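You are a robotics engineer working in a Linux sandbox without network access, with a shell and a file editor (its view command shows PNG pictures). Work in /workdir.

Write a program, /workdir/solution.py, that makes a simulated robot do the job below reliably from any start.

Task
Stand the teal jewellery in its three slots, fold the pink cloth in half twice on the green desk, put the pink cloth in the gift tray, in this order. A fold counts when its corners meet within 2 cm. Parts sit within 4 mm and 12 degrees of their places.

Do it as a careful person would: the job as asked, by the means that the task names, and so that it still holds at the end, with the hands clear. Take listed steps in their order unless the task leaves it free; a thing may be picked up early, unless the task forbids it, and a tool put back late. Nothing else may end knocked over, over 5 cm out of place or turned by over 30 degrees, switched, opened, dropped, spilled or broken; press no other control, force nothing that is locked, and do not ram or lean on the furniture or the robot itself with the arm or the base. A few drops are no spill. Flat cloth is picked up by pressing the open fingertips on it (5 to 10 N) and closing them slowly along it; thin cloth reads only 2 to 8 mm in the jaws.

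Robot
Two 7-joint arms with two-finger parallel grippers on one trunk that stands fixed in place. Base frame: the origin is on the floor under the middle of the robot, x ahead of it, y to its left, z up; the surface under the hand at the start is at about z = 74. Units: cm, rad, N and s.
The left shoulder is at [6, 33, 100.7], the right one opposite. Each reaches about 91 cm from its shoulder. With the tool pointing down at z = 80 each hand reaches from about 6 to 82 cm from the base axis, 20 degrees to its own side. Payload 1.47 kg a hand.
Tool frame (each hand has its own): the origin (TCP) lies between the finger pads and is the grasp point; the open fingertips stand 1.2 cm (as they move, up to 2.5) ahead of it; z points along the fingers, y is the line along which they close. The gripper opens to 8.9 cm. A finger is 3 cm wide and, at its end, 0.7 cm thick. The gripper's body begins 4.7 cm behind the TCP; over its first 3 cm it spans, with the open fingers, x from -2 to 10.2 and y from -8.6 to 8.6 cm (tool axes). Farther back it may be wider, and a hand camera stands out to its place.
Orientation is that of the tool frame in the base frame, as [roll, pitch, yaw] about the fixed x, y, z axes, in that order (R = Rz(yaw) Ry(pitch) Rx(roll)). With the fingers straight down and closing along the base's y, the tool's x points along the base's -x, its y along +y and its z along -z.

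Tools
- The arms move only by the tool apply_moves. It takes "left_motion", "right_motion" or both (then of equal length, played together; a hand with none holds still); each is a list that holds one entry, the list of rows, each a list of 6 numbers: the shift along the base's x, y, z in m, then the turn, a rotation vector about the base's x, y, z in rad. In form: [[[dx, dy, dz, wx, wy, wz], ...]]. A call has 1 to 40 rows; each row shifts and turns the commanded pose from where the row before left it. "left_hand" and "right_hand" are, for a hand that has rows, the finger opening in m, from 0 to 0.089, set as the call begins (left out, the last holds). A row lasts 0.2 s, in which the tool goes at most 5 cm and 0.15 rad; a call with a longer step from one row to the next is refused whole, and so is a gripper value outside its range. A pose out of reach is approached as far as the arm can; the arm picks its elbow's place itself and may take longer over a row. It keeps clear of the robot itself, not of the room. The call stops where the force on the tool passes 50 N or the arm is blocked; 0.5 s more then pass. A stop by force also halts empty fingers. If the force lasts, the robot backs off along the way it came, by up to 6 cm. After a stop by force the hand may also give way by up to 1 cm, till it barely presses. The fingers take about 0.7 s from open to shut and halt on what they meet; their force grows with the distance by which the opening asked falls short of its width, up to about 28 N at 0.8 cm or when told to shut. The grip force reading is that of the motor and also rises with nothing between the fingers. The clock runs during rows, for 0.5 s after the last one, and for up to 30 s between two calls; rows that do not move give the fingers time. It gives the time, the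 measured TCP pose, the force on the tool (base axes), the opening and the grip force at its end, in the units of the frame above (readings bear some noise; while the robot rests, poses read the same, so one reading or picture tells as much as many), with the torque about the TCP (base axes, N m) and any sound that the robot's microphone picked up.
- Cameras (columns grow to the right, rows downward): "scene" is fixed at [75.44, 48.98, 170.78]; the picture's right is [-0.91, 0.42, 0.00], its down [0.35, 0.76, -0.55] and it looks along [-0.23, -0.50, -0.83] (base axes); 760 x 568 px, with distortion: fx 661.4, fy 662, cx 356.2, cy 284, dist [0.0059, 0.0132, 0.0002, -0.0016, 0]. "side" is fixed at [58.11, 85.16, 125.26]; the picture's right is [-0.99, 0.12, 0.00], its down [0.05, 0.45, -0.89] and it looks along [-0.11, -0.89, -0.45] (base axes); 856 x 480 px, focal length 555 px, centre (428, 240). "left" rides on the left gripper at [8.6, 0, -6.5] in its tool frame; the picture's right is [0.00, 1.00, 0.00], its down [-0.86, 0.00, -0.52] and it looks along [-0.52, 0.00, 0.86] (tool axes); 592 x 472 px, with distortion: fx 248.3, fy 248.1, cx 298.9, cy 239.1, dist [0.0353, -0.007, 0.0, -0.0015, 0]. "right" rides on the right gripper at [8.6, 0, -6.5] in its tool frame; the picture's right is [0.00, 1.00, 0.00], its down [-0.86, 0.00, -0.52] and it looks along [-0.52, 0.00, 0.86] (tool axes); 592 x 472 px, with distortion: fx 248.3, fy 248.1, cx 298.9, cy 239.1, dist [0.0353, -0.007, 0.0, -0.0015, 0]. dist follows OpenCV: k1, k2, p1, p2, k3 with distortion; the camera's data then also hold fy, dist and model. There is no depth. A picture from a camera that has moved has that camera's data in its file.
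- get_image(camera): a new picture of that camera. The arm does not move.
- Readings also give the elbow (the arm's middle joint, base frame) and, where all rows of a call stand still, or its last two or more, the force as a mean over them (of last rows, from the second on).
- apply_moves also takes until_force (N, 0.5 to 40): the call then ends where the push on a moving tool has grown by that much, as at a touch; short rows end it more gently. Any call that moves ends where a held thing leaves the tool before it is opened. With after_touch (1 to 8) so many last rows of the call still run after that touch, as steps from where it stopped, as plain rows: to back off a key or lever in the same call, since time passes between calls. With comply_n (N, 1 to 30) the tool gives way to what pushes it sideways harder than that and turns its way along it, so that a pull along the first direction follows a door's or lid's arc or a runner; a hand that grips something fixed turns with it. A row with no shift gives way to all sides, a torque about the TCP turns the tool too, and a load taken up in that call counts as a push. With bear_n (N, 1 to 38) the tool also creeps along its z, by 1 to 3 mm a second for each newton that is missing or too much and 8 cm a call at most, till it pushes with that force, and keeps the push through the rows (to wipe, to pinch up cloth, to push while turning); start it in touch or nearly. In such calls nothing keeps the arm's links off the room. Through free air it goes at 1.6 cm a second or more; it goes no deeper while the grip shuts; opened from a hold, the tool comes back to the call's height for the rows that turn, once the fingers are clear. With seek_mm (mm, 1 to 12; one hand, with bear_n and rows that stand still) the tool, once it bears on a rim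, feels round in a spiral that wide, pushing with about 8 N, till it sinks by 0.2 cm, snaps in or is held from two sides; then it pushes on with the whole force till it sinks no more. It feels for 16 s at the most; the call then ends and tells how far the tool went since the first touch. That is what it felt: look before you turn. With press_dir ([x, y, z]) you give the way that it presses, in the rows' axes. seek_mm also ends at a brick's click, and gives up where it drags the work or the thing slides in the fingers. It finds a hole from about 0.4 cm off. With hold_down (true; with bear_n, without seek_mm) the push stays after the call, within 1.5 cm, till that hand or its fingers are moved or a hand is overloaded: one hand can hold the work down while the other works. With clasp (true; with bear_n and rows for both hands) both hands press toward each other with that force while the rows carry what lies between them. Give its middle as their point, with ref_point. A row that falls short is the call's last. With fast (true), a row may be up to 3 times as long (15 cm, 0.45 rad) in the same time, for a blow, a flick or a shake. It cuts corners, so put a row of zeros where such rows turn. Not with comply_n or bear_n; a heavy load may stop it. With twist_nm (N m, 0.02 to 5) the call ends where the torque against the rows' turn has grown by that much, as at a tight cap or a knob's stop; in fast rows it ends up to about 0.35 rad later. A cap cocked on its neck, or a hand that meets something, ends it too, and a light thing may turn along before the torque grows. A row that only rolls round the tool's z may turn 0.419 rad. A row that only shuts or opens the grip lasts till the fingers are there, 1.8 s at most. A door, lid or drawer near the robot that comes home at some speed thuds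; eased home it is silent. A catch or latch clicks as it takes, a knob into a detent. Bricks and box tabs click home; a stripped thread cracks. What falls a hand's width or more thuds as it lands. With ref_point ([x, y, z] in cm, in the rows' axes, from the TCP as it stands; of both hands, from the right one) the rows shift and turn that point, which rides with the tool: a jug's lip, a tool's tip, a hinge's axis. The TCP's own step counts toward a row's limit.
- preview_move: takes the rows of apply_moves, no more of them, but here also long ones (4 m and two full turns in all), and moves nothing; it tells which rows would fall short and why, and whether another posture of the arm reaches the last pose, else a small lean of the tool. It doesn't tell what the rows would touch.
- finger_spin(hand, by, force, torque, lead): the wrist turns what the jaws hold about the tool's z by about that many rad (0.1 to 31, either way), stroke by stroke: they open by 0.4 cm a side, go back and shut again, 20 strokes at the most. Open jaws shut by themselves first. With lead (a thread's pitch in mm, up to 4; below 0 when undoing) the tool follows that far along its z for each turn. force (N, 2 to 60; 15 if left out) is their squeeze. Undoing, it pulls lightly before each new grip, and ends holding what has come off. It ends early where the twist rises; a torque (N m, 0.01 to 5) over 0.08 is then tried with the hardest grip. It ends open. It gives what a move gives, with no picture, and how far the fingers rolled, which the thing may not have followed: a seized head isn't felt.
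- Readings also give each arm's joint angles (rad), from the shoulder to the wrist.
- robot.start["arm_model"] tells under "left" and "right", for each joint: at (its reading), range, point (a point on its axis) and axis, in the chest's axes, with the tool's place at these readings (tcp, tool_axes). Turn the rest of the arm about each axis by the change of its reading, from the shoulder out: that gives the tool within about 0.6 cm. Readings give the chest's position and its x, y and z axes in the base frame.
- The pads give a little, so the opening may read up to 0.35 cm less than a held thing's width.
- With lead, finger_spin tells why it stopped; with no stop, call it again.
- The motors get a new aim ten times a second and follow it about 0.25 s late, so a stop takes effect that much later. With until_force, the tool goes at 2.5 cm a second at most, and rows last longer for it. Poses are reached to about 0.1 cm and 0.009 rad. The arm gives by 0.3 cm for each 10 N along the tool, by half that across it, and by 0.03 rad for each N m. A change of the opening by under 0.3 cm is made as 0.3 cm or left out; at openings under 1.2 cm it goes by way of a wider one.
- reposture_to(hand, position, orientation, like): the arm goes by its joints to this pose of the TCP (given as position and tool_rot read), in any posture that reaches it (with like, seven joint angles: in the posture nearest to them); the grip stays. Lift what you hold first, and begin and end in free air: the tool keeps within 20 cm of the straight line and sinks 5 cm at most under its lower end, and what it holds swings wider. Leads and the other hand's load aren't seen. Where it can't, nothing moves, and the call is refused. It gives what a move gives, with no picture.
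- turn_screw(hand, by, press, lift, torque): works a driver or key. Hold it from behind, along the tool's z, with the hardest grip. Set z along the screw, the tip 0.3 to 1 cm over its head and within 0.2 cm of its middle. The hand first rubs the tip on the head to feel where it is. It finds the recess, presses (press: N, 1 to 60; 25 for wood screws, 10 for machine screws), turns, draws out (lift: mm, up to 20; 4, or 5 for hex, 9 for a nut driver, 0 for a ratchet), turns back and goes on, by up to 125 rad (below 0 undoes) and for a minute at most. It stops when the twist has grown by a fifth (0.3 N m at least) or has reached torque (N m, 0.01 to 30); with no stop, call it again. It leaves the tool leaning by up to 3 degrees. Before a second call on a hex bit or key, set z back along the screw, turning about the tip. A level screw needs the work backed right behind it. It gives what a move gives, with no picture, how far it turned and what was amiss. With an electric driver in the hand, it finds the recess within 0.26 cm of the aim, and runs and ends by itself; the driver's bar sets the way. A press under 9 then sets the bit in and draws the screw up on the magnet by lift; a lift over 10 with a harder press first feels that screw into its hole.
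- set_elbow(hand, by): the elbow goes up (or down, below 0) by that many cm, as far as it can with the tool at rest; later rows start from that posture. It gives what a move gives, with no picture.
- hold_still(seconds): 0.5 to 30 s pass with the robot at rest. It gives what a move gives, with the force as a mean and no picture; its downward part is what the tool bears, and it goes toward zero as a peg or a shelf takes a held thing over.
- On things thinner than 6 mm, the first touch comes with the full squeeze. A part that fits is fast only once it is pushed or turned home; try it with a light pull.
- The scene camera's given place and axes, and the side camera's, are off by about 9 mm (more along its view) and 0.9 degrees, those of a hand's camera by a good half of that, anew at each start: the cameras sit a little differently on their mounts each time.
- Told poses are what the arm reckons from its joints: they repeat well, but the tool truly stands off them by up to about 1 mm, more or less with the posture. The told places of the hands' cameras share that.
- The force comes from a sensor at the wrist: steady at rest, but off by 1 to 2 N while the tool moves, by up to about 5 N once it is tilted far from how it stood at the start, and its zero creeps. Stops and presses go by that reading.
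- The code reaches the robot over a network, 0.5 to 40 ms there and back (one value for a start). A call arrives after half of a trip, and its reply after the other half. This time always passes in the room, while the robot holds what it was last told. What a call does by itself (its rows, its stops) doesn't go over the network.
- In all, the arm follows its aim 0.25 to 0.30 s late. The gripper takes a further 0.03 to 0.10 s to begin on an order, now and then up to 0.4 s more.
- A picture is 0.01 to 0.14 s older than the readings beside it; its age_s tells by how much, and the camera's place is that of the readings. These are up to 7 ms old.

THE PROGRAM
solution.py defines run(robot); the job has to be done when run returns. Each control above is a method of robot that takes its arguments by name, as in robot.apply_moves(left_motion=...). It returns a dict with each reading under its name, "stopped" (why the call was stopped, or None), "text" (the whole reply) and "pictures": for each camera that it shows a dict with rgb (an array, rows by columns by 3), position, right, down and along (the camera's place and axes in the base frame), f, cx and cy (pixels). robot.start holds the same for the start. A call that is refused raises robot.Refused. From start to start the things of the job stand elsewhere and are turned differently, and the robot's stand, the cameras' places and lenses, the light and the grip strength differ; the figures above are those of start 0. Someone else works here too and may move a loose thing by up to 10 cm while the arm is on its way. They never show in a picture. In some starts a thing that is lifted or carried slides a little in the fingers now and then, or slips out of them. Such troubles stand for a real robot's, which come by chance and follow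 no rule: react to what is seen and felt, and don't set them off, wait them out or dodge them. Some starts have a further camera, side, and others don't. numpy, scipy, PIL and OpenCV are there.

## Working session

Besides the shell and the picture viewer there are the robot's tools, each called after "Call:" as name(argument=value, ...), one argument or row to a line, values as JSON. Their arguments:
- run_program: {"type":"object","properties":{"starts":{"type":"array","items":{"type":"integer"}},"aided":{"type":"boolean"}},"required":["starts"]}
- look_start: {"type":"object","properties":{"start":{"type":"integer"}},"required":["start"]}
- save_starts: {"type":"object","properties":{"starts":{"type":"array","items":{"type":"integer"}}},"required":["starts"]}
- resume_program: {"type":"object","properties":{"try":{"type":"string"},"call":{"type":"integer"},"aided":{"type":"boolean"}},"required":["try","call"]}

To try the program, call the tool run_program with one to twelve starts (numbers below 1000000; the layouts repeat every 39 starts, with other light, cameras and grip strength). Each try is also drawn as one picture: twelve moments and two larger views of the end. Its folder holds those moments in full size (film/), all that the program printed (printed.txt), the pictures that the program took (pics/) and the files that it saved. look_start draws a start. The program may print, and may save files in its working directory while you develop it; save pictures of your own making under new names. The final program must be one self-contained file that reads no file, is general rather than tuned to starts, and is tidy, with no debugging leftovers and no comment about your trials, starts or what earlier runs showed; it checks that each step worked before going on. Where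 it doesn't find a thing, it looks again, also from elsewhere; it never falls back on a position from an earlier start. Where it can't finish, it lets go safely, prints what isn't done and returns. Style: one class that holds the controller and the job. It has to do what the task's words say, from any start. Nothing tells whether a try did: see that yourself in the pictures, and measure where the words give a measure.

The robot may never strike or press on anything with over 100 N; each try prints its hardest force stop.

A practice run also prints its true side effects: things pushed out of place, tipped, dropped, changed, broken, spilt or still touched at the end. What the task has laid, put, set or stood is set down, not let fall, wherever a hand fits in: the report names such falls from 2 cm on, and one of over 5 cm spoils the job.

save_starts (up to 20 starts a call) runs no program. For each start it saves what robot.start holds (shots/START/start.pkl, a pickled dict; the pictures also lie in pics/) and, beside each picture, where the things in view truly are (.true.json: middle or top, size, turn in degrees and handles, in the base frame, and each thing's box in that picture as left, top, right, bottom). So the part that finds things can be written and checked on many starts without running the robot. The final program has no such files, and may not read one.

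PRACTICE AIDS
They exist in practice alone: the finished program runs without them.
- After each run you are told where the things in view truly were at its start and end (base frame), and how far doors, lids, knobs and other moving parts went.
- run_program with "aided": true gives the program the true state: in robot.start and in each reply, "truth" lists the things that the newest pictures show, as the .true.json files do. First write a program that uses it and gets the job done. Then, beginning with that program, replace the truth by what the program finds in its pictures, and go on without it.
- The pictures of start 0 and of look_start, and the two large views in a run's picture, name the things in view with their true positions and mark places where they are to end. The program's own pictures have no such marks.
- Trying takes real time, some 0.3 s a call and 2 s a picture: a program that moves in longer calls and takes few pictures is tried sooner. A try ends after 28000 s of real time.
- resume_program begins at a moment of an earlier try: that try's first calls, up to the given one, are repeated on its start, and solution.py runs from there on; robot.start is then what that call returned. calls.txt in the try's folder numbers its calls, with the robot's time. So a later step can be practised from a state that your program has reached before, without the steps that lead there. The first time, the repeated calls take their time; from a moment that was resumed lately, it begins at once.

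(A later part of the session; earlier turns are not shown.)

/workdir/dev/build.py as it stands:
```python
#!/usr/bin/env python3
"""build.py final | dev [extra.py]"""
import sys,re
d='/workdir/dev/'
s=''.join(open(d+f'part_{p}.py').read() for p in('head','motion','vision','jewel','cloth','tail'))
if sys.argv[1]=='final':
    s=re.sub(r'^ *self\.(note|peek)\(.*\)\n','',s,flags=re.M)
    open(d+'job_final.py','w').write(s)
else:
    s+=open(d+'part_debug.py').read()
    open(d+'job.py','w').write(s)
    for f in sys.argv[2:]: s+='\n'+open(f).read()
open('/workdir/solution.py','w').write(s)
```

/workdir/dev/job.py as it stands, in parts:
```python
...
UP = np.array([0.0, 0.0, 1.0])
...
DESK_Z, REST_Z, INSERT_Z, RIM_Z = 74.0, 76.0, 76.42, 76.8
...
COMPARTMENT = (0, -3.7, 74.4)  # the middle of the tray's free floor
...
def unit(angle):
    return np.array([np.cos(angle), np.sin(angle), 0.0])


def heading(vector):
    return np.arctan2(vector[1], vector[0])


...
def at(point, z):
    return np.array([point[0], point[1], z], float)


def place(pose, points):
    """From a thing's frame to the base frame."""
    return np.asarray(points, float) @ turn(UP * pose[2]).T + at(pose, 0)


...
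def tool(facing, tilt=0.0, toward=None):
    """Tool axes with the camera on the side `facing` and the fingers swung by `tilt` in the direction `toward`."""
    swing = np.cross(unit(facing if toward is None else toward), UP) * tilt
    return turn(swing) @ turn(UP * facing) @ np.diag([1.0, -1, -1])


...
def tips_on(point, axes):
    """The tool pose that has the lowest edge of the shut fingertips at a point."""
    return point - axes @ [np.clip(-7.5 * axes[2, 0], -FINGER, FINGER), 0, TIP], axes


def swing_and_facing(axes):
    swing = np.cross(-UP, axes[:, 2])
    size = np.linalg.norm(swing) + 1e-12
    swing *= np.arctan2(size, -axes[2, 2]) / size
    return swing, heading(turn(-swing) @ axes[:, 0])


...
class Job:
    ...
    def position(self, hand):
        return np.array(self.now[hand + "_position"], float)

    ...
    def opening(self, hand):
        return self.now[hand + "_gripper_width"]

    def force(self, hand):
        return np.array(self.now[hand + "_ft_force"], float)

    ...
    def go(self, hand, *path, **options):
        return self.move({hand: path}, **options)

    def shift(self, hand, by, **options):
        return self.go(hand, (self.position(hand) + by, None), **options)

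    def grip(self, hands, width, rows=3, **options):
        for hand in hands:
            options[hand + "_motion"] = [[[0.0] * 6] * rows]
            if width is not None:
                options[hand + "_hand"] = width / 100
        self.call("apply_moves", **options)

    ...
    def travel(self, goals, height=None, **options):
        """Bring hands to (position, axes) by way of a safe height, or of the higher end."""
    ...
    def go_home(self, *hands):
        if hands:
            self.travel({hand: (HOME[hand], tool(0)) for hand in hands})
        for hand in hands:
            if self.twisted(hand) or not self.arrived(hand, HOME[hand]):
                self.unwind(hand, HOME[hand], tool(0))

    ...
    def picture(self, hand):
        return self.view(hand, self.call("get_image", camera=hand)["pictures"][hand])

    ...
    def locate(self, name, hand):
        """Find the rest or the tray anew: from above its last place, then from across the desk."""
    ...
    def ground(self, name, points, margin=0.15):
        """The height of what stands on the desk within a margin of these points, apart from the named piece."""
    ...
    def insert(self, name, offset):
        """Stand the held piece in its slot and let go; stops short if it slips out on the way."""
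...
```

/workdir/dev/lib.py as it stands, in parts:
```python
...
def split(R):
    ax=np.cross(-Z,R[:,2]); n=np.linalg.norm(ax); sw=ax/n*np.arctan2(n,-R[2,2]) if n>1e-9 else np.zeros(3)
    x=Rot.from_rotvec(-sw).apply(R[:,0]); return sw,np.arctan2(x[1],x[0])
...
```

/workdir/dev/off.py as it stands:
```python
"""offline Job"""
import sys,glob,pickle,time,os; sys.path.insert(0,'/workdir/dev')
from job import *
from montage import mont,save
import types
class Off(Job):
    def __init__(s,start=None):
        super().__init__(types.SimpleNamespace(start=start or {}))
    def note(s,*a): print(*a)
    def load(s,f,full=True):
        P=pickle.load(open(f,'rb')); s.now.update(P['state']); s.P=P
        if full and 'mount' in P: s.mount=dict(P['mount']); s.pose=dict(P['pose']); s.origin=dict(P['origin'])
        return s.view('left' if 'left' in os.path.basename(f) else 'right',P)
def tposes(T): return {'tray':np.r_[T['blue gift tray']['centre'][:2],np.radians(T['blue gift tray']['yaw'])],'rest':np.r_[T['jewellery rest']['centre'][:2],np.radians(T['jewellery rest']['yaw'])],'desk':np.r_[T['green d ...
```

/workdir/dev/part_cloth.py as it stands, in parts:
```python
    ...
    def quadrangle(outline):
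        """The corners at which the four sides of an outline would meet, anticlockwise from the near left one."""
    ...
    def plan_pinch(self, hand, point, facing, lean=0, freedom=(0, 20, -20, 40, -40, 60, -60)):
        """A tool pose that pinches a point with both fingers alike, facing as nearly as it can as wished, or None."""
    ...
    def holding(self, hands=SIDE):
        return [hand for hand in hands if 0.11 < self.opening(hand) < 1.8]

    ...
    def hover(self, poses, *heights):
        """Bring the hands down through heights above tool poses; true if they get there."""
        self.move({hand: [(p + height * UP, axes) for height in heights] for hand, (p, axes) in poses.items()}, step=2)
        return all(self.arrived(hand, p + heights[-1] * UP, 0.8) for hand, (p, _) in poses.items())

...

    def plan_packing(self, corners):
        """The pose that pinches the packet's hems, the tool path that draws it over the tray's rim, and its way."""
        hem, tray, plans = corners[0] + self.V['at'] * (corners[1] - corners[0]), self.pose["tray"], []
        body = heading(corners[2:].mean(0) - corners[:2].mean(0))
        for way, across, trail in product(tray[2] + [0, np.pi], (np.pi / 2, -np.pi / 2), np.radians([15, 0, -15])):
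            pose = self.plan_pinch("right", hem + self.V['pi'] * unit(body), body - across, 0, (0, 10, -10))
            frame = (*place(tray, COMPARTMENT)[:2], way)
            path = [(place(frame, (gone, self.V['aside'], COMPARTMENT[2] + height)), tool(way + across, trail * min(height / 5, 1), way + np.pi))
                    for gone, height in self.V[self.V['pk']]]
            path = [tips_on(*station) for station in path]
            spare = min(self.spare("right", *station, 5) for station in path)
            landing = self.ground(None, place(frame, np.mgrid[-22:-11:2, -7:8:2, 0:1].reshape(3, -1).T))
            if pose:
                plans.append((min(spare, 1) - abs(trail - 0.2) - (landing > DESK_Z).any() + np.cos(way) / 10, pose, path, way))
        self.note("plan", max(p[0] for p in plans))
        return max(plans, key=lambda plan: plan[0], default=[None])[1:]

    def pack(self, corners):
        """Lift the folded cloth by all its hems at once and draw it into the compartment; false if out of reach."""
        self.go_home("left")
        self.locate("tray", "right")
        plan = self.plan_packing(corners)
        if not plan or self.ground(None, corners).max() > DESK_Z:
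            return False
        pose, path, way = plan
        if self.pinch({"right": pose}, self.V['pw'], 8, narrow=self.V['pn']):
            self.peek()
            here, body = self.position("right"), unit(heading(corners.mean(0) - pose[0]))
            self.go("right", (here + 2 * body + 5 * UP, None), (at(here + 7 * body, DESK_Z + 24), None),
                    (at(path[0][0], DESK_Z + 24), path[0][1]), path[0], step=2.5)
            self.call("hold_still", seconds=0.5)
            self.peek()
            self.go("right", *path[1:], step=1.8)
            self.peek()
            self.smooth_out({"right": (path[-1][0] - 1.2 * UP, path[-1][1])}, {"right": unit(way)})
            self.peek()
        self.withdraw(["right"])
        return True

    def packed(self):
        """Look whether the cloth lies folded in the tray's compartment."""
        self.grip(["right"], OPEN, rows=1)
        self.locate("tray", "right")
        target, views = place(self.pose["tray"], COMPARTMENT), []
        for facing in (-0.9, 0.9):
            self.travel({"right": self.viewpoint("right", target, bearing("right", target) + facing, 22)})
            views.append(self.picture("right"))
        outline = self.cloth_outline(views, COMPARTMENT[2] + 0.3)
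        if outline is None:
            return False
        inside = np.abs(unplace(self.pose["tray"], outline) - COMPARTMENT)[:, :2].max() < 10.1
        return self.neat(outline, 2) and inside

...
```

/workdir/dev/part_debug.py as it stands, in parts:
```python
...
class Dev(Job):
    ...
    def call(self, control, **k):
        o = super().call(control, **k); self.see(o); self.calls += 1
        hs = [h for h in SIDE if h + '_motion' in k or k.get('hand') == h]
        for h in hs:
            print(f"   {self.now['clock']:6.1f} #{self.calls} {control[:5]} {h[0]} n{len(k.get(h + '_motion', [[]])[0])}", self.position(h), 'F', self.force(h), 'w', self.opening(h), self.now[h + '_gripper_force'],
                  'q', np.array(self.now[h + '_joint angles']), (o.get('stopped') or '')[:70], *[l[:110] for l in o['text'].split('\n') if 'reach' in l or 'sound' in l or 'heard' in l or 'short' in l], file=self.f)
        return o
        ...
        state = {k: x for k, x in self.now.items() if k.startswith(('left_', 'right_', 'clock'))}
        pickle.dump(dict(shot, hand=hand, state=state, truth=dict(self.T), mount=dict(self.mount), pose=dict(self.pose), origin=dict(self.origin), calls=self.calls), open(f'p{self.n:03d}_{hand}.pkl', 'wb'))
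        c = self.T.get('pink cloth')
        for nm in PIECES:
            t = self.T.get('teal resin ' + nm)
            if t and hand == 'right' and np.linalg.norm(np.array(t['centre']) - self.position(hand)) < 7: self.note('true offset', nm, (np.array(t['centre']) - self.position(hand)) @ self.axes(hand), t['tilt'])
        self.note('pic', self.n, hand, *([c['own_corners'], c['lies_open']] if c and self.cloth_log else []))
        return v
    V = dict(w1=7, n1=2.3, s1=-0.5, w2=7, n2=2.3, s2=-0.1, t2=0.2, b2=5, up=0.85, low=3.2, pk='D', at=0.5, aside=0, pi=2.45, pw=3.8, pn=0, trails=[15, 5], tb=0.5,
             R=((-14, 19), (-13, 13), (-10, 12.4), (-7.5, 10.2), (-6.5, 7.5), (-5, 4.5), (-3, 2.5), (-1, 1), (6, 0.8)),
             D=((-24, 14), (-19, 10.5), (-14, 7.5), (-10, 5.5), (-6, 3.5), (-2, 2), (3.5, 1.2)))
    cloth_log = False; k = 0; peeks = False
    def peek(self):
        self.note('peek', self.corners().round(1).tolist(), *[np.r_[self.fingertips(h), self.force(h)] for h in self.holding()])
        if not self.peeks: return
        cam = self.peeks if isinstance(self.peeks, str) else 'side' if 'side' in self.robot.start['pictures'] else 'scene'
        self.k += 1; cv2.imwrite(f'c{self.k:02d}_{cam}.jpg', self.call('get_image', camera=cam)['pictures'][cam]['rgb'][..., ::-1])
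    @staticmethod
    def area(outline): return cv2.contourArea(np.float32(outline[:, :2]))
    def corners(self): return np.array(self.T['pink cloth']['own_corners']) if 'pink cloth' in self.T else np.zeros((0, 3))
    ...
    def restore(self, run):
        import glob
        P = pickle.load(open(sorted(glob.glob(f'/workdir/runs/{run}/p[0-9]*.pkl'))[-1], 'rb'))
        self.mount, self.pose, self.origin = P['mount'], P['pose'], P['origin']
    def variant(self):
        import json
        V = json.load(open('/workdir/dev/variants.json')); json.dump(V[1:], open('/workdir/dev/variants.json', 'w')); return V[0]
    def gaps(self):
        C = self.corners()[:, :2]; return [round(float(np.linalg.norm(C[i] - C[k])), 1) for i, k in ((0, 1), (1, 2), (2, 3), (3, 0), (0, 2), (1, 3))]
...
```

View /workdir/view/a.png

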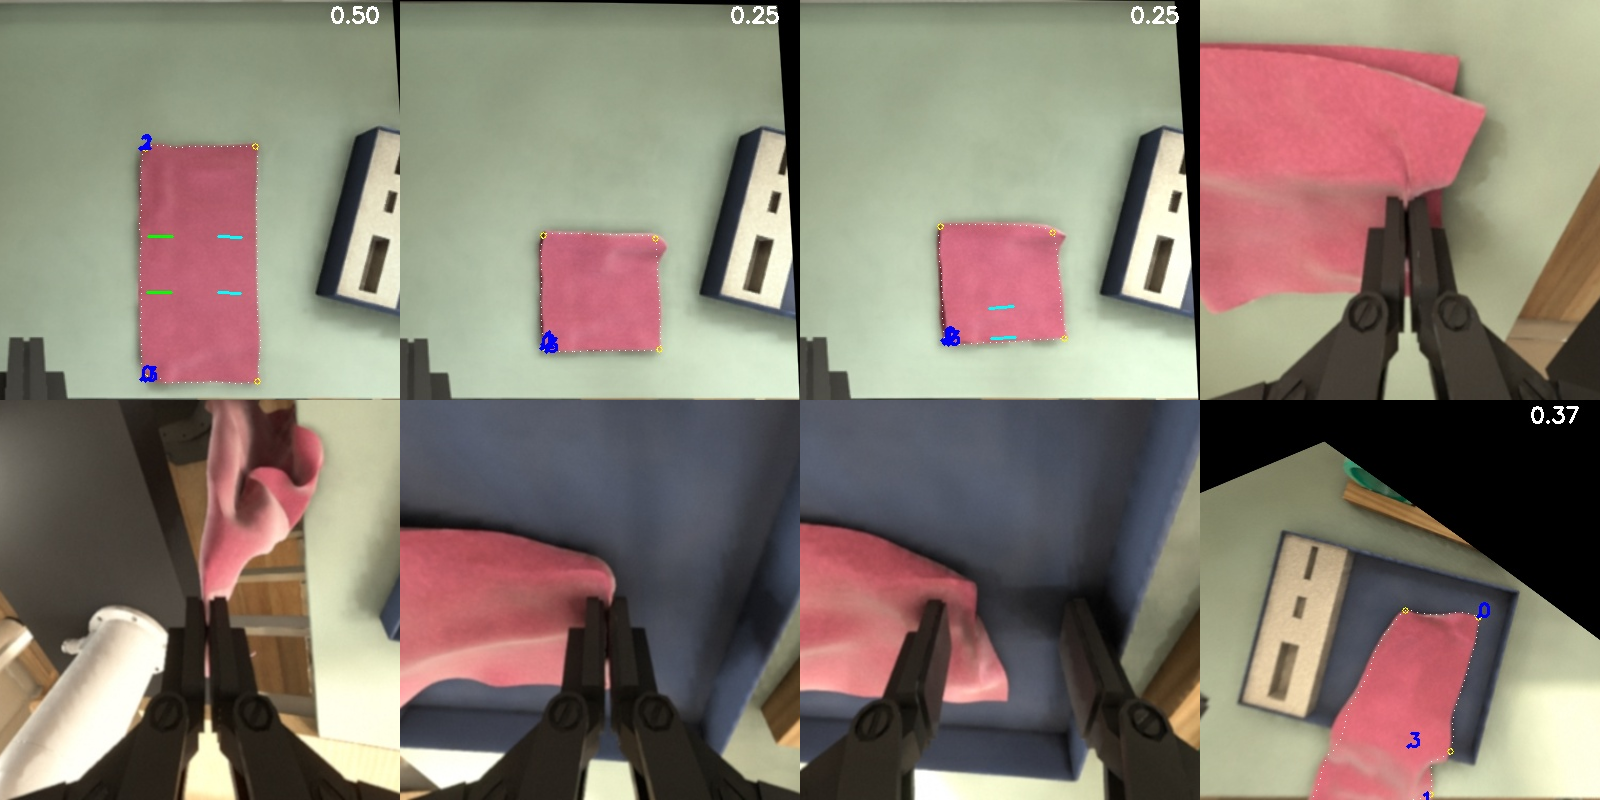

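```bash
cd /workdir; cat > dev/pk.py <<'E'
import cv2,glob,numpy as np,sys
rows=[]
for run in sys.argv[2:]:
    fs=sorted(glob.glob(f'/workdir/runs/{run}*/c*.jpg'))[int(sys.argv[1]):][:6]
    ims=[]
    for f in fs:
        im=cv2.imread(f)
        if 'top' not in f: im=im[100:472,110:490]
        ims.append(cv2.resize(im,(266,266),interpolation=cv2.INTER_AREA))
    while len(ims)<6: ims.append(ims[0]*0)
    rows.append(np.hstack(ims))
cv2.imwrite('/workdir/view/a.png',np.vstack(rows))
E
echo '[{"run":"064_start221","top":"c11","tamp2":0,"pi":4.86,"pw":5.2,"pk":"R","R":[[-5.5,15],[-5.5,9],[-5,7.3],[-3.5,5.5],[-1.5,3.7],[0.3,2.6],[0.3,1.2]]}]' > dev/variants.json
```

```text
(no output)
```

Call:
resume_program(
  try="064_start221",
  call=215,
  aided=true,
)

```text
start 221: the program ran to its end; ended at 570 s after 51 calls; force stops 0; side effects: none; picture: runs/092_start221/film.png
truly, at the start (base frame, cm): blue gift tray middle [49.5, -17.7, 75.4], turned -14.0 degrees; teal resin bangle middle [37.5, 26.7, 78.2], turned 100.0 degrees; teal resin ring middle [38.8, 19.4, 76.5], turned 100.0 degrees; teal resin pendant middle [39.7, 14.2, 76.7], turned 100.0 degrees; pink cloth middle [61.8, 19.8, 75.6], its own corners [[64.3, 10.0, 74.1], [56.7, 16.1, 74.1], [64.7, 31.3, 74.1], [68.5, 28.9, 74.1]], 27% lying open; green desk top [54.9, -6.2, 74.0], turned -90.0 degrees; gift tray top [48.6, -21.3, 74.4], turned -14.0 degrees; jewellery rest middle [38.4, 21.5, 75.0], turned -80.0 degrees; door lever middle [82.2, 56.2, 102.1], turned to -0.0 degrees (shut 0.0, open 40.0)
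truly, at the end (base frame, cm): blue gift tray middle [49.5, -17.7, 75.4], turned -14.0 degrees; teal resin bangle middle [68.1, -18.7, 78.2], turned 70.0 degrees; teal resin ring middle [65.4, -26.0, 76.5], turned 70.0 degrees; teal resin pendant middle [63.5, -30.9, 76.7], turned 69.0 degrees; pink cloth middle [44.0, -17.0, 76.3], its own corners [[52.1, -21.0, 74.5], [39.4, -14.8, 75.3], [36.4, -6.9, 74.1], [47.3, -20.1, 74.7]], 27% lying open; green desk top [54.9, -6.2, 74.0], turned -90.0 degrees; gift tray top [48.6, -21.2, 74.4], turned -14.0 degrees; jewellery rest middle [66.1, -24.1, 75.0], turned -110.0 degrees
truly, parts that move: door lever turns from 0 (shut) to 40 (open) degrees: -0 at the start, -0 to -0 on the way, -0 at the end
{'tamp2': 0, 'pi': 4.86, 'pw': 5.2, 'pk': 'R', 'R': [[-5.5, 15], [-5.5, 9], [-5, 7.3], [-3.5, 5.5], [-1.5, 3.7], [0.3, 2.6], [0.3, 1.2]]}
T1 [[-14.4, 0.0], [14.5, 0.1], [14.4, 0.2], [-14.6, -0.4]] z [0.1 0.1 0.1 0.1] max 29.1 top 1.1
F2 [[-0.4, -0.2], [0.6, 0.5], [0.6, 0.6], [-0.8, -0.9]] z [0.5 0.7 0.8 0.3] max 2.0 top 3.4
   [[1.3, -0.4], [0.3, 0.9], [-0.1, 0.8], [-1.6, -1.1]] z [0.6 0.5 0.6 0.1] max 3.0 top 4.2 [ 1.04  0.   -0.2   0.5 ]
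   [[3.8, -6.1], [-2.9, 1.1], [-5.9, 9.2], [4.9, -4.3]] z [11.7  1.4  0.1  0.5] max 18.1 top 16.9 [0.21 0.1  0.3  0.3 ]
   [[6.3, -4.8], [-3.7, 0.8], [-6.7, 8.6], [4.2, -4.6]] z [0.4 1.3 0.1 0.6] max 18.7 top 6.1 [ 0.21  0.3  -0.1   1.6 ]
   [[8.3, -5.3], [-4.4, 0.9], [-7.4, 8.8], [3.5, -4.4]] z [0.5 1.3 0.1 0.7] max 21.1 top 6.1
P [[8.3, -5.3], [-4.4, 0.9], [-7.4, 8.8], [3.5, -4.4]] z [0.5 1.3 0.1 0.7] max 21.1 top 6.1
False
```

```bash
cd /workdir; python3 dev/pk.py 1 092
```

```text
(no output)
```

View /workdir/view/a.png

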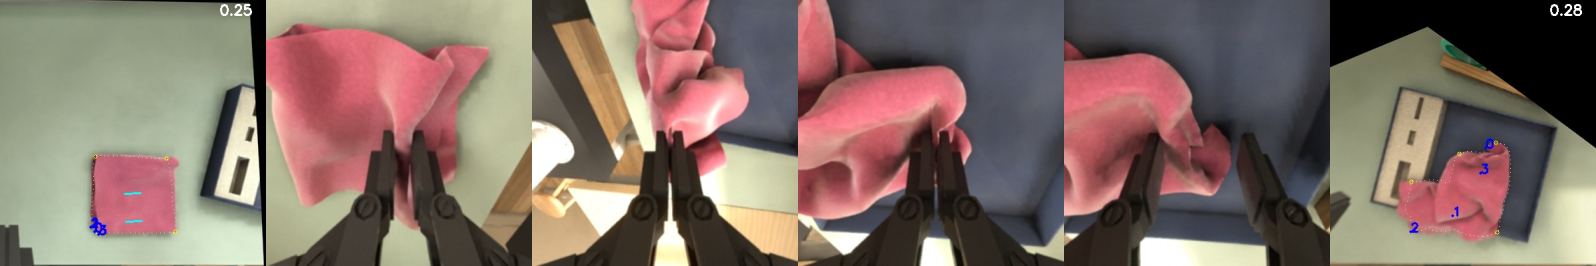

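```bash
cd /workdir; ls runs/089_start221/p*.jpg runs/091_start221/p00[1-6]*.jpg | xargs -n1 basename | tr '\n' ' '; python3 - <<'E'
import cv2,glob,numpy as np
def crop(f):
    im=cv2.imread(f); b,g,r=[im[...,i].astype(int) for i in range(3)]
    m=((r-g)>50).astype(np.uint8); n,l,st,c=cv2.connectedComponentsWithStats(m); k=1+np.argmax(st[1:,4]); x,y,w,h=st[k,:4]
    s=max(w,h)//2+12; cx,cy=x+w//2,y+h//2
    im=cv2.copyMakeBorder(im,200,200,200,200,0)[cy+200-s:cy+200+s,cx+200-s:cx+200+s]
    im=cv2.resize(im,(400,400),interpolation=cv2.INTER_CUBIC); cv2.putText(im,f.split('runs/')[1][:3]+f[-14:-4],(3,14),0,0.5,(0,255,255),1); return im
fs=[sorted(glob.glob('/workdir/runs/089*/p*.jpg'))[-1],sorted(glob.glob('/workdir/runs/090*/p*.jpg'))[-1]]+sorted(glob.glob('/workdir/runs/091*/p00[3-6]*.jpg'))+sorted(glob.glob('/workdir/runs/092*/p00[3-4]*.jpg'))
ims=[crop(f) for f in fs]
cv2.imwrite('/workdir/view/a.png',np.vstack([np.hstack(ims[:4]),np.hstack(ims[4:])]))
E
```

```text
p001_right.jpg p002_left.jpg p003_right.jpg p004_left.jpg p001_left.jpg p002_right.jpg p003_left.jpg p004_right.jpg p005_left.jpg p006_right.jpg 
```

View /workdir/view/a.png

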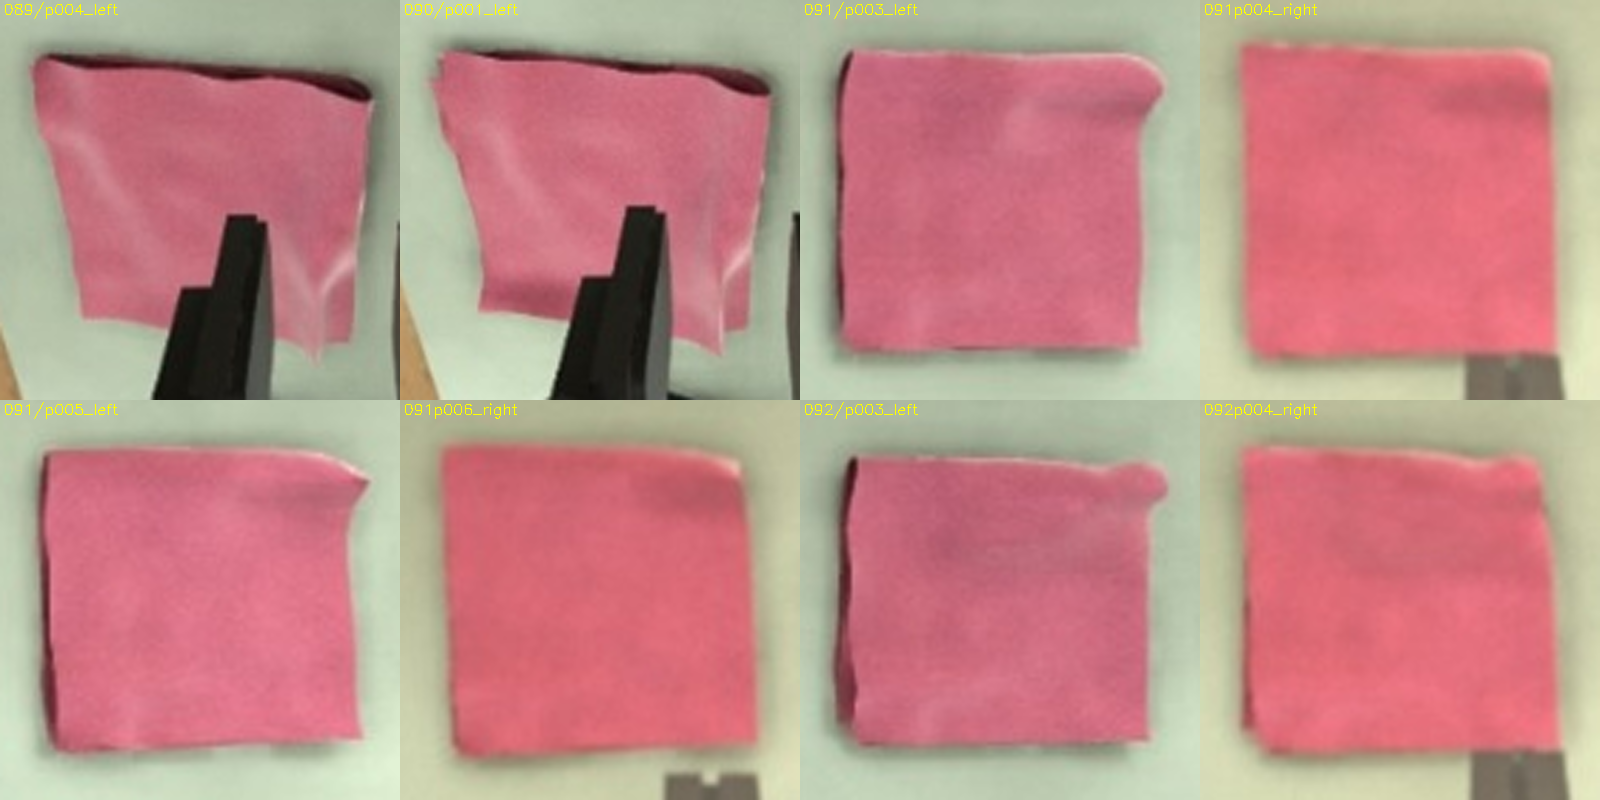

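```bash
cd /workdir; python3 - <<'E'
import pickle
for k in (1,2,3): print(pickle.load(open(f'/workdir/runs/091_start221/c0{k}_top.pkl','rb'))['calls'])
E
sed -n '234,248p' runs/091_start221/calls.txt | tr '\n' ';'
python3 - <<'E'
p='/workdir/dev/part_cloth.py'; s=open(p).read()
a=s.index('    def plan_packing(self, corners):'); b=s.index('    def packed(self):')
s=s[:a]+'''    def plan_packing(self, corners):
        """The pose that takes the packet's tip, the tool path that draws it across the compartment, and its way."""
        tray, plans, V = self.pose["tray"], [], self.V
        ahead = heading(corners[2:].mean(0) - corners[:2].mean(0))
        tip = place((*corners[2, :2], ahead), (-V['gx'], V['gy'], DESK_Z))
        for way, across, trail in product(tray[2] + np.radians([45, 135]), (np.pi / 2, -np.pi / 2), np.radians([25, 10, -5])):
            across += np.radians(V['turn'])
            pose = self.plan_pinch("right", tip, ahead - np.pi / 4 + across, 0, (0, 10, -10))
            frame = (*place(tray, COMPARTMENT)[:2], way)
            path = [tips_on(place(frame, (gone, V['aside'], COMPARTMENT[2] + height)), tool(way + across, trail, way + np.pi))
                    for gone, height in V[V['pk']]]
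            spare = min(self.spare("right", *station, 3) for station in path)
            if pose:
                plans.append((min(spare, 1) - abs(trail - 0.4) + np.cos(way) / 10, pose, path, way))
        self.note("plan", max(p[0] for p in plans))
        return max(plans, key=lambda plan: plan[0], default=[None])[1:]

    def pack(self, corners):
        """Lift the folded cloth by the tip where its creases cross and draw it into the compartment; false if out of reach."""
        self.go_home("left")
        self.locate("tray", "right")
        plan = self.plan_packing(corners)
        if not plan or self.ground(None, corners).max() > DESK_Z:
            return False
        pose, path, way = plan
        self.travel({"right": (pose[0] + 7 * UP, pose[1])}, width=self.V['pw'])
        self.hover({"right": pose}, self.V['ph'])
        self.peek()
        self.grip(["right"], 0, rows=1)
        self.note("ridge", self.opening("right"))
        self.peek()
        if self.holding(["right"]):
            here, body = self.position("right"), unit(heading(corners[0] - corners[2]))
            self.go("right", (here + 1 * body + 4 * UP, None), (here + 5 * body + 11 * UP, None), (at(here + 11 * body, DESK_Z + 31), None),
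                    (at(path[0][0], DESK_Z + 31), path[0][1]), path[0], step=2.5)
            self.call("hold_still", seconds=0.5)
            self.peek()
            self.go("right", *path[1:], step=1.8)
            self.peek()
            self.grip(["right"], 3)
        self.shift("right", 9 * UP)
        return True

'''+s[b:]
open(p,'w').write(s)
p='/workdir/dev/part_debug.py'; s=open(p).read()
s=s.replace("at=0.5, aside=0, pi=2.45, pw=3.8, pn=0,","gx=2.2, gy=1.0, turn=45, aside=-0.8, pw=5.5, ph=0.7,")
s=s.replace("D=((-24, 14), (-19, 10.5), (-14, 7.5), (-10, 5.5), (-6, 3.5), (-2, 2), (3.5, 1.2)))","D=((-24, 21), (-19, 15), (-13, 10), (-7, 6.5), (-1, 3.5), (4, 1.6), (8, 1.0)))")
s=s.replace("R=((-14, 19), (-13, 13), (-10, 12.4), (-7.5, 10.2), (-6.5, 7.5), (-5, 4.5), (-3, 2.5), (-1, 1), (6, 0.8))","R=((-10, 24), (-9, 19), (-6, 15), (-2, 10), (2, 5.5), (5.5, 2.2), (8, 1.0))")
open(p,'w').write(s)
E
cat > dev/x24.py <<'E'
def rel(j, ref=None):
    C = j.corners(); ref = C.mean(0) if ref is None else ref
    return f"{(C - ref)[:, :2].round(1).tolist()} z {np.round(C[:, 2] - 74, 1)} max {max(j.gaps())} top {j.T['pink cloth']['top_z'] - 74:.1f}"
def MAIN(j):
    v = j.variant(); j.restore(v['run']); j.V = dict(j.V, **v)
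    P = pickle.load(open(f"/workdir/runs/{v['run']}/{v['top']}_top.pkl", 'rb')); j.pose = P['pose']
    print({k: x for k, x in v.items() if k not in ('run', 'top')}); Q = j.quadrangle(P['outline'])
    j.peeks = 'right'; peek = j.peek
    def p2(): peek(); print('  ', rel(j), *[np.r_[j.opening(h), j.force(h)].round(2) for h in j.holding()])
    j.peek = p2
    j.pack(Q); j.picture('right'); print('P', rel(j)); print(j.packed())
E
python3 dev/build.py dev dev/x24.py; echo '[{"run":"091_start221","top":"c02"}]' > dev/variants.json
cat > dev/t_plan2.py <<'E'
import sys,pickle,importlib.util,numpy as np
sys.path.insert(0,'/workdir/dev')
from off import *
P=pickle.load(open('/workdir/runs/091_start221/c02_top.pkl','rb'))
class D(Off):
    V=Dev.V
    def note(s,*a): print(*a)
j=D(); j.pose=P['pose']; j.seated=[]
j.others=lambda n: []
pose,path,way=j.plan_packing(j.quadrangle(P['outline']))
print(j.quadrangle(P['outline']),pose[0],np.degrees(swing_and_facing(pose[1])[1]),np.degrees(way)); print([ (p.round(1),round(np.degrees(swing_and_facing(R)[1])),R[:,2].round(2)) for p,R in path[::3]])
E
cd dev; python3 t_plan2.py
```

```text
8
24
31
234 519.7 s apply_moves;235 521.1 s apply_moves;236 524.0 s apply_moves;237 528.0 s apply_moves;238 528.0 s get_image;239 528.0 s get_image;240 530.0 s apply_moves;241 533.8 s apply_moves;242 542.3 s apply_moves;243 543.8 s apply_moves;244 547.6 s apply_moves;245 547.6 s get_image;246 547.6 s get_image;247 549.7 s apply_moves;248 552.0 s apply_moves;plan 1.0497923830075617
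[[36.02 18.07 74.  ]
 [36.04  3.07 74.  ]
 [50.41  3.82 74.  ]
 [50.77 18.1  74.  ]] [48.18  4.76 76.5 ] -88.48539011395094 390.5431188901331
[(array([ 27.9, -33.3,  98.1]), -14, array([-0.36, -0.21, -0.91])), (array([ 42.5, -24.6,  83.6]), -14, array([-0.36, -0.21, -0.91])), (array([ 55.4, -17. ,  78.1]), -14, array([-0.36, -0.21, -0.91]))]
```

Call:
resume_program(
  try="091_start221",
  call=239,
  aided=true,
)

```text
start 221: the program ran to its end; ended at 569 s after 23 calls; force stops 0; side effects: none; picture: runs/093_start221/film.png
truly, at the start (base frame, cm): blue gift tray middle [49.5, -17.7, 75.4], turned -14.0 degrees; teal resin bangle middle [37.5, 26.7, 78.2], turned 100.0 degrees; teal resin ring middle [38.8, 19.4, 76.5], turned 100.0 degrees; teal resin pendant middle [39.7, 14.2, 76.7], turned 100.0 degrees; pink cloth middle [61.8, 19.8, 75.6], its own corners [[64.3, 10.0, 74.1], [56.7, 16.1, 74.1], [64.7, 31.3, 74.1], [68.5, 28.9, 74.1]], 27% lying open; green desk top [54.9, -6.2, 74.0], turned -90.0 degrees; gift tray top [48.6, -21.3, 74.4], turned -14.0 degrees; jewellery rest middle [38.4, 21.5, 75.0], turned -80.0 degrees; door lever middle [82.2, 56.2, 102.1], turned to -0.0 degrees (shut 0.0, open 40.0)
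truly, at the end (base frame, cm): blue gift tray middle [49.5, -17.7, 75.4], turned -14.0 degrees; teal resin bangle middle [68.1, -18.7, 78.2], turned 70.0 degrees; teal resin ring middle [65.4, -26.0, 76.5], turned 70.0 degrees; teal resin pendant middle [63.5, -30.9, 76.7], turned 69.0 degrees; pink cloth middle [46.5, -20.5, 75.1], its own corners [[38.7, -23.8, 75.0], [38.2, -24.0, 76.2], [37.2, -26.1, 75.0], [39.3, -25.2, 74.7]], 27% lying open; green desk top [54.9, -6.2, 74.0], turned -90.0 degrees; gift tray top [48.6, -21.3, 74.4], turned -14.0 degrees; jewellery rest middle [66.1, -24.1, 75.0], turned -110.0 degrees
truly, parts that move: door lever turns from 0 (shut) to 40 (open) degrees: -0 at the start, -0 to -0 on the way, -0 at the end
{}
   [[-0.1, 0.2], [0.4, 0.1], [0.0, -0.1], [-0.5, -0.4]] z [0.6 0.5 0.6 0.7] max 1.0 top 2.1
   [[-0.1, 0.2], [0.4, 0.1], [0.0, -0.1], [-0.5, -0.4]] z [0.7 0.6 0.6 0.7] max 1.0 top 2.4 [ 0.29 -0.1  -0.1   0.6 ]
   [[-0.8, 0.1], [1.4, 1.4], [0.2, -0.6], [-0.9, -0.9]] z [7.9 5.3 4.3 7.2] max 3.2 top 23.7 [0.29 0.2  0.2  0.8 ]
   [[0.3, 1.0], [-0.1, 0.8], [-1.1, -1.3], [1.0, -0.4]] z [1.  2.2 1.  0.7] max 2.7 top 3.7 [ 0.29 -0.1   0.4   1.6 ]
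P [[0.4, 1.0], [-0.1, 0.8], [-1.1, -1.3], [0.9, -0.4]] z [1.  2.2 1.  0.7] max 2.7 top 2.4
False
```

```bash
cd /workdir; python3 dev/pk.py 0 093
```

```text
(no output)
```

View /workdir/view/a.png

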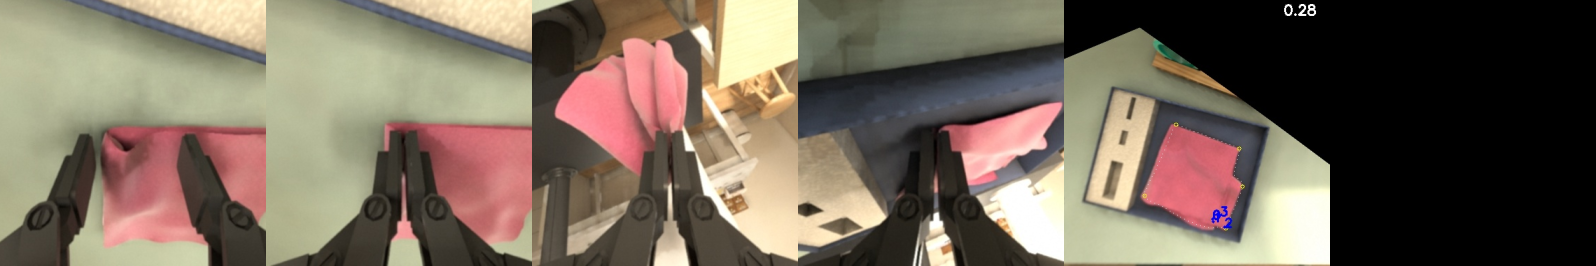

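```bash
cd /workdir; cat > dev/pk2.py <<'E'
import cv2,glob,numpy as np,sys
ims=[]
for pat in sys.argv[1:]:
    run,name=pat.split('/')
    for f in sorted(glob.glob(f'/workdir/runs/{run}*/{name}*.jpg')):
        im=cv2.imread(f); b,g,r=[im[...,i].astype(int) for i in range(3)]
        m=((r-g>45)&(b>g-12)).astype(np.uint8); n,l,st,c=cv2.connectedComponentsWithStats(m)
        if n>1:
            k=1+np.argmax(st[1:,4]); x,y,w,h=st[k,:4]; s=min(max(w,h)//2+25,280); cx,cy=x+w//2,y+h//2
            im=cv2.copyMakeBorder(im,300,300,300,300,0)[cy+300-s:cy+300+s,cx+300-s:cx+300+s]
        im=cv2.resize(im,(400,400),interpolation=cv2.INTER_CUBIC); cv2.putText(im,f.split('runs/')[1][:3]+' '+f.split('start')[1][:-4],(3,14),0,0.5,(0,255,255),1); ims.append(im)
W=min(4,len(ims))
while len(ims)%W: ims.append(ims[0]*0)
cv2.imwrite('/workdir/view/a.png',np.vstack([np.hstack(ims[i:i+W]) for i in range(0,len(ims),W)]))
E
ls runs/093_start221/*.jpg | xargs -n1 basename | tr '\n' ' '; python3 dev/pk2.py 093/c01 093/c03 093/c04 093/p00[3-9]
```

```text
c01_right.jpg c02_right.jpg c03_right.jpg c04_right.jpg c05_top.jpg p001_right.jpg p002_right.jpg p003_right.jpg p004_right.jpg p005_right.jpg 
```

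View /workdir/view/a.png

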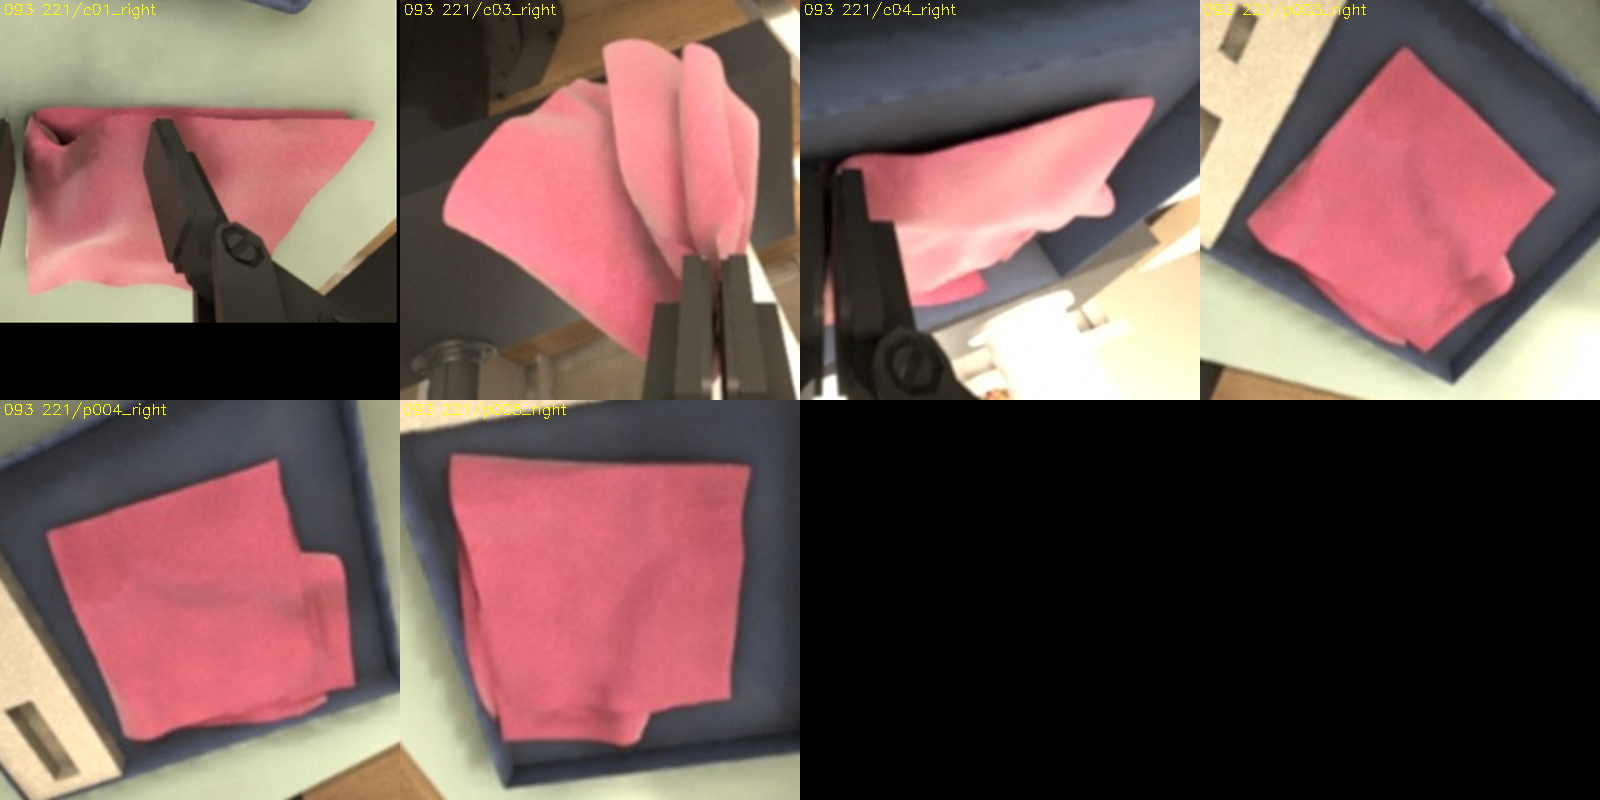

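```bash
cd /workdir; python3 - <<'E'
p='/workdir/dev/part_cloth.py'; s=open(p).read()
s=s.replace("product(tray[2] + np.radians([45, 135]), (np.pi / 2, -np.pi / 2), np.radians([25, 10, -5]))","product(tray[2] + np.radians(V['ways']), (np.pi / 2, -np.pi / 2), np.radians(V['trails']))")
s=s.replace("""            self.go("right", (here + 1 * body + 4 * UP, None), (here + 5 * body + 11 * UP, None), (at(here + 11 * body, DESK_Z + 31), None),
                    (at(path[0][0], DESK_Z + 31), path[0][1]), path[0], step=2.5)
""","""            if self.V['hang']:
                self.go("right", (here + 1 * body + 4 * UP, None), (here + 5 * body + 11 * UP, None), (at(here + 11 * body, DESK_Z + 31), None),
                        (at(path[0][0], DESK_Z + 31), path[0][1]), path[0], step=2.5)
            else:
                self.go("right", (here + 2.5 * UP, None), path[0], step=1.5)
""")
open(p,'w').write(s)
p='/workdir/dev/part_debug.py'; s=open(p).read()
s=s.replace("trails=[15, 5],","trails=[10, 0], ways=[45, 135], hang=1,")
open(p,'w').write(s)
E
python3 dev/build.py dev dev/x24.py; cat > dev/variants.json <<'E'
[{"run":"091_start221","top":"c02","turn":0,"gx":1.7,"gy":0.9,"ph":0.9,"aside":-0.5},
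 {"run":"091_start221","top":"c02","turn":45,"hang":0,"ways":[-45,-135],"trails":[0],"D":[[-20,4.5],[-15,5.5],[-6,5],[0,3],[4,1.6],[8,1.0]]}]
E
```

```text
(no output)
```

Call:
resume_program(
  try="091_start221",
  call=239,
  aided=true,
)

```text
start 221: the program ran to its end; ended at 569 s after 23 calls; force stops 0; side effects: none; picture: runs/094_start221/film.png
truly, at the start (base frame, cm): blue gift tray middle [49.5, -17.7, 75.4], turned -14.0 degrees; teal resin bangle middle [37.5, 26.7, 78.2], turned 100.0 degrees; teal resin ring middle [38.8, 19.4, 76.5], turned 100.0 degrees; teal resin pendant middle [39.7, 14.2, 76.7], turned 100.0 degrees; pink cloth middle [61.8, 19.8, 75.6], its own corners [[64.3, 10.0, 74.1], [56.7, 16.1, 74.1], [64.7, 31.3, 74.1], [68.5, 28.9, 74.1]], 27% lying open; green desk top [54.9, -6.2, 74.0], turned -90.0 degrees; gift tray top [48.6, -21.3, 74.4], turned -14.0 degrees; jewellery rest middle [38.4, 21.5, 75.0], turned -80.0 degrees; door lever middle [82.2, 56.2, 102.1], turned to -0.0 degrees (shut 0.0, open 40.0)
truly, at the end (base frame, cm): blue gift tray middle [49.5, -17.7, 75.4], turned -14.0 degrees; teal resin bangle middle [68.1, -18.7, 78.2], turned 70.0 degrees; teal resin ring middle [65.4, -26.0, 76.5], turned 70.0 degrees; teal resin pendant middle [63.5, -30.9, 76.7], turned 69.0 degrees; pink cloth middle [47.7, -19.5, 75.0], its own corners [[41.7, -20.7, 74.8], [38.4, -20.9, 76.7], [38.0, -22.3, 76.9], [39.9, -23.0, 74.7]], 28% lying open; green desk top [54.9, -6.2, 74.0], turned -90.0 degrees; gift tray top [48.6, -21.3, 74.4], turned -14.0 degrees; jewellery rest middle [66.1, -24.1, 75.0], turned -110.0 degrees
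truly, parts that move: door lever turns from 0 (shut) to 40 (open) degrees: -0 at the start, -0 to -0 on the way, -0 at the end
{'turn': 0, 'gx': 1.7, 'gy': 0.9, 'ph': 0.9, 'aside': -0.5}
   [[-0.1, 0.2], [0.4, 0.1], [0.0, -0.1], [-0.5, -0.4]] z [0.6 0.5 0.6 0.7] max 1.0 top 2.1
   [[0.1, -0.2], [0.3, 0.5], [-0.1, 0.2], [-0.5, -0.5]] z [0.9 0.8 0.9 0.9] max 1.3 top 2.2 [ 0.25  0.2  -0.3   1.4 ]
   [[-2.2, -0.6], [1.3, 1.1], [1.2, 0.6], [-0.5, -1.1]] z [5.  3.5 2.  4.4] max 3.9 top 22.7 [0.25 0.2  0.   0.6 ]
   [[2.2, 1.1], [-1.1, 0.8], [-1.5, -0.6], [0.5, -1.3]] z [1.  2.7 2.9 0.7] max 4.1 top 3.6 [0.25 0.1  0.   0.6 ]
P [[2.2, 1.0], [-1.1, 0.8], [-1.5, -0.6], [0.4, -1.3]] z [0.8 2.7 2.9 0.7] max 4.0 top 3.5
False
```

Call:
resume_program(
  try="091_start221",
  call=239,
  aided=true,
)

```text
start 221: the program ran to its end; ended at 562 s after 23 calls; force stops 0; side effects: none; picture: runs/095_start221/film.png
truly, at the start (base frame, cm): blue gift tray middle [49.5, -17.7, 75.4], turned -14.0 degrees; teal resin bangle middle [37.5, 26.7, 78.2], turned 100.0 degrees; teal resin ring middle [38.8, 19.4, 76.5], turned 100.0 degrees; teal resin pendant middle [39.7, 14.2, 76.7], turned 100.0 degrees; pink cloth middle [61.8, 19.8, 75.6], its own corners [[64.3, 10.0, 74.1], [56.7, 16.1, 74.1], [64.7, 31.3, 74.1], [68.5, 28.9, 74.1]], 27% lying open; green desk top [54.9, -6.2, 74.0], turned -90.0 degrees; gift tray top [48.6, -21.3, 74.4], turned -14.0 degrees; jewellery rest middle [38.4, 21.5, 75.0], turned -80.0 degrees; door lever middle [82.2, 56.2, 102.1], turned to -0.0 degrees (shut 0.0, open 40.0)
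truly, at the end (base frame, cm): blue gift tray middle [49.5, -17.7, 75.4], turned -14.0 degrees; teal resin bangle middle [68.1, -18.7, 78.2], turned 70.0 degrees; teal resin ring middle [65.4, -26.0, 76.5], turned 70.0 degrees; teal resin pendant middle [63.5, -30.9, 76.7], turned 69.0 degrees; pink cloth middle [47.8, -21.1, 74.7], its own corners [[42.2, -14.2, 75.1], [42.7, -12.0, 75.3], [42.5, -12.1, 75.4], [41.6, -14.5, 75.1]], 27% lying open; green desk top [54.9, -6.2, 74.0], turned -90.0 degrees; gift tray top [48.6, -21.3, 74.4], turned -14.0 degrees; jewellery rest middle [66.1, -24.1, 75.0], turned -110.0 degrees
truly, parts that move: door lever turns from 0 (shut) to 40 (open) degrees: -0 at the start, -0 to -0 on the way, -0 at the end
{'turn': 45, 'hang': 0, 'ways': [-45, -135], 'trails': [0], 'D': [[-20, 4.5], [-15, 5.5], [-6, 5], [0, 3], [4, 1.6], [8, 1.0]]}
   [[-0.1, 0.2], [0.4, 0.1], [0.0, -0.1], [-0.5, -0.4]] z [0.6 0.5 0.6 0.6] max 1.0 top 2.1
   [[-0.1, 0.2], [0.4, 0.1], [0.0, -0.1], [-0.5, -0.4]] z [0.7 0.6 0.6 0.7] max 1.0 top 2.4 [ 0.29  0.4  -0.2   1.5 ]
   [[-0.3, -0.3], [0.8, 0.2], [0.4, 0.4], [-0.9, -0.1]] z [0.7 0.8 0.9 0.7] max 1.7 top 6.5 [0.29 0.1  0.   0.5 ]
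   [[-0.0, -1.0], [0.5, 1.2], [0.2, 1.1], [-0.6, -1.3]] z [1.1 1.3 1.4 1.1] max 2.7 top 3.0 [ 0.29 -0.1   0.4   1.6 ]
P [[-0.0, -1.0], [0.5, 1.2], [0.2, 1.1], [-0.6, -1.3]] z [1.1 1.3 1.4 1.1] max 2.7 top 2.6
False
```

```bash
cd /workdir; python3 dev/pk2.py 094/c0[234] 094/p003 095/c0[234] 095/p003
```

```text
(no output)
```

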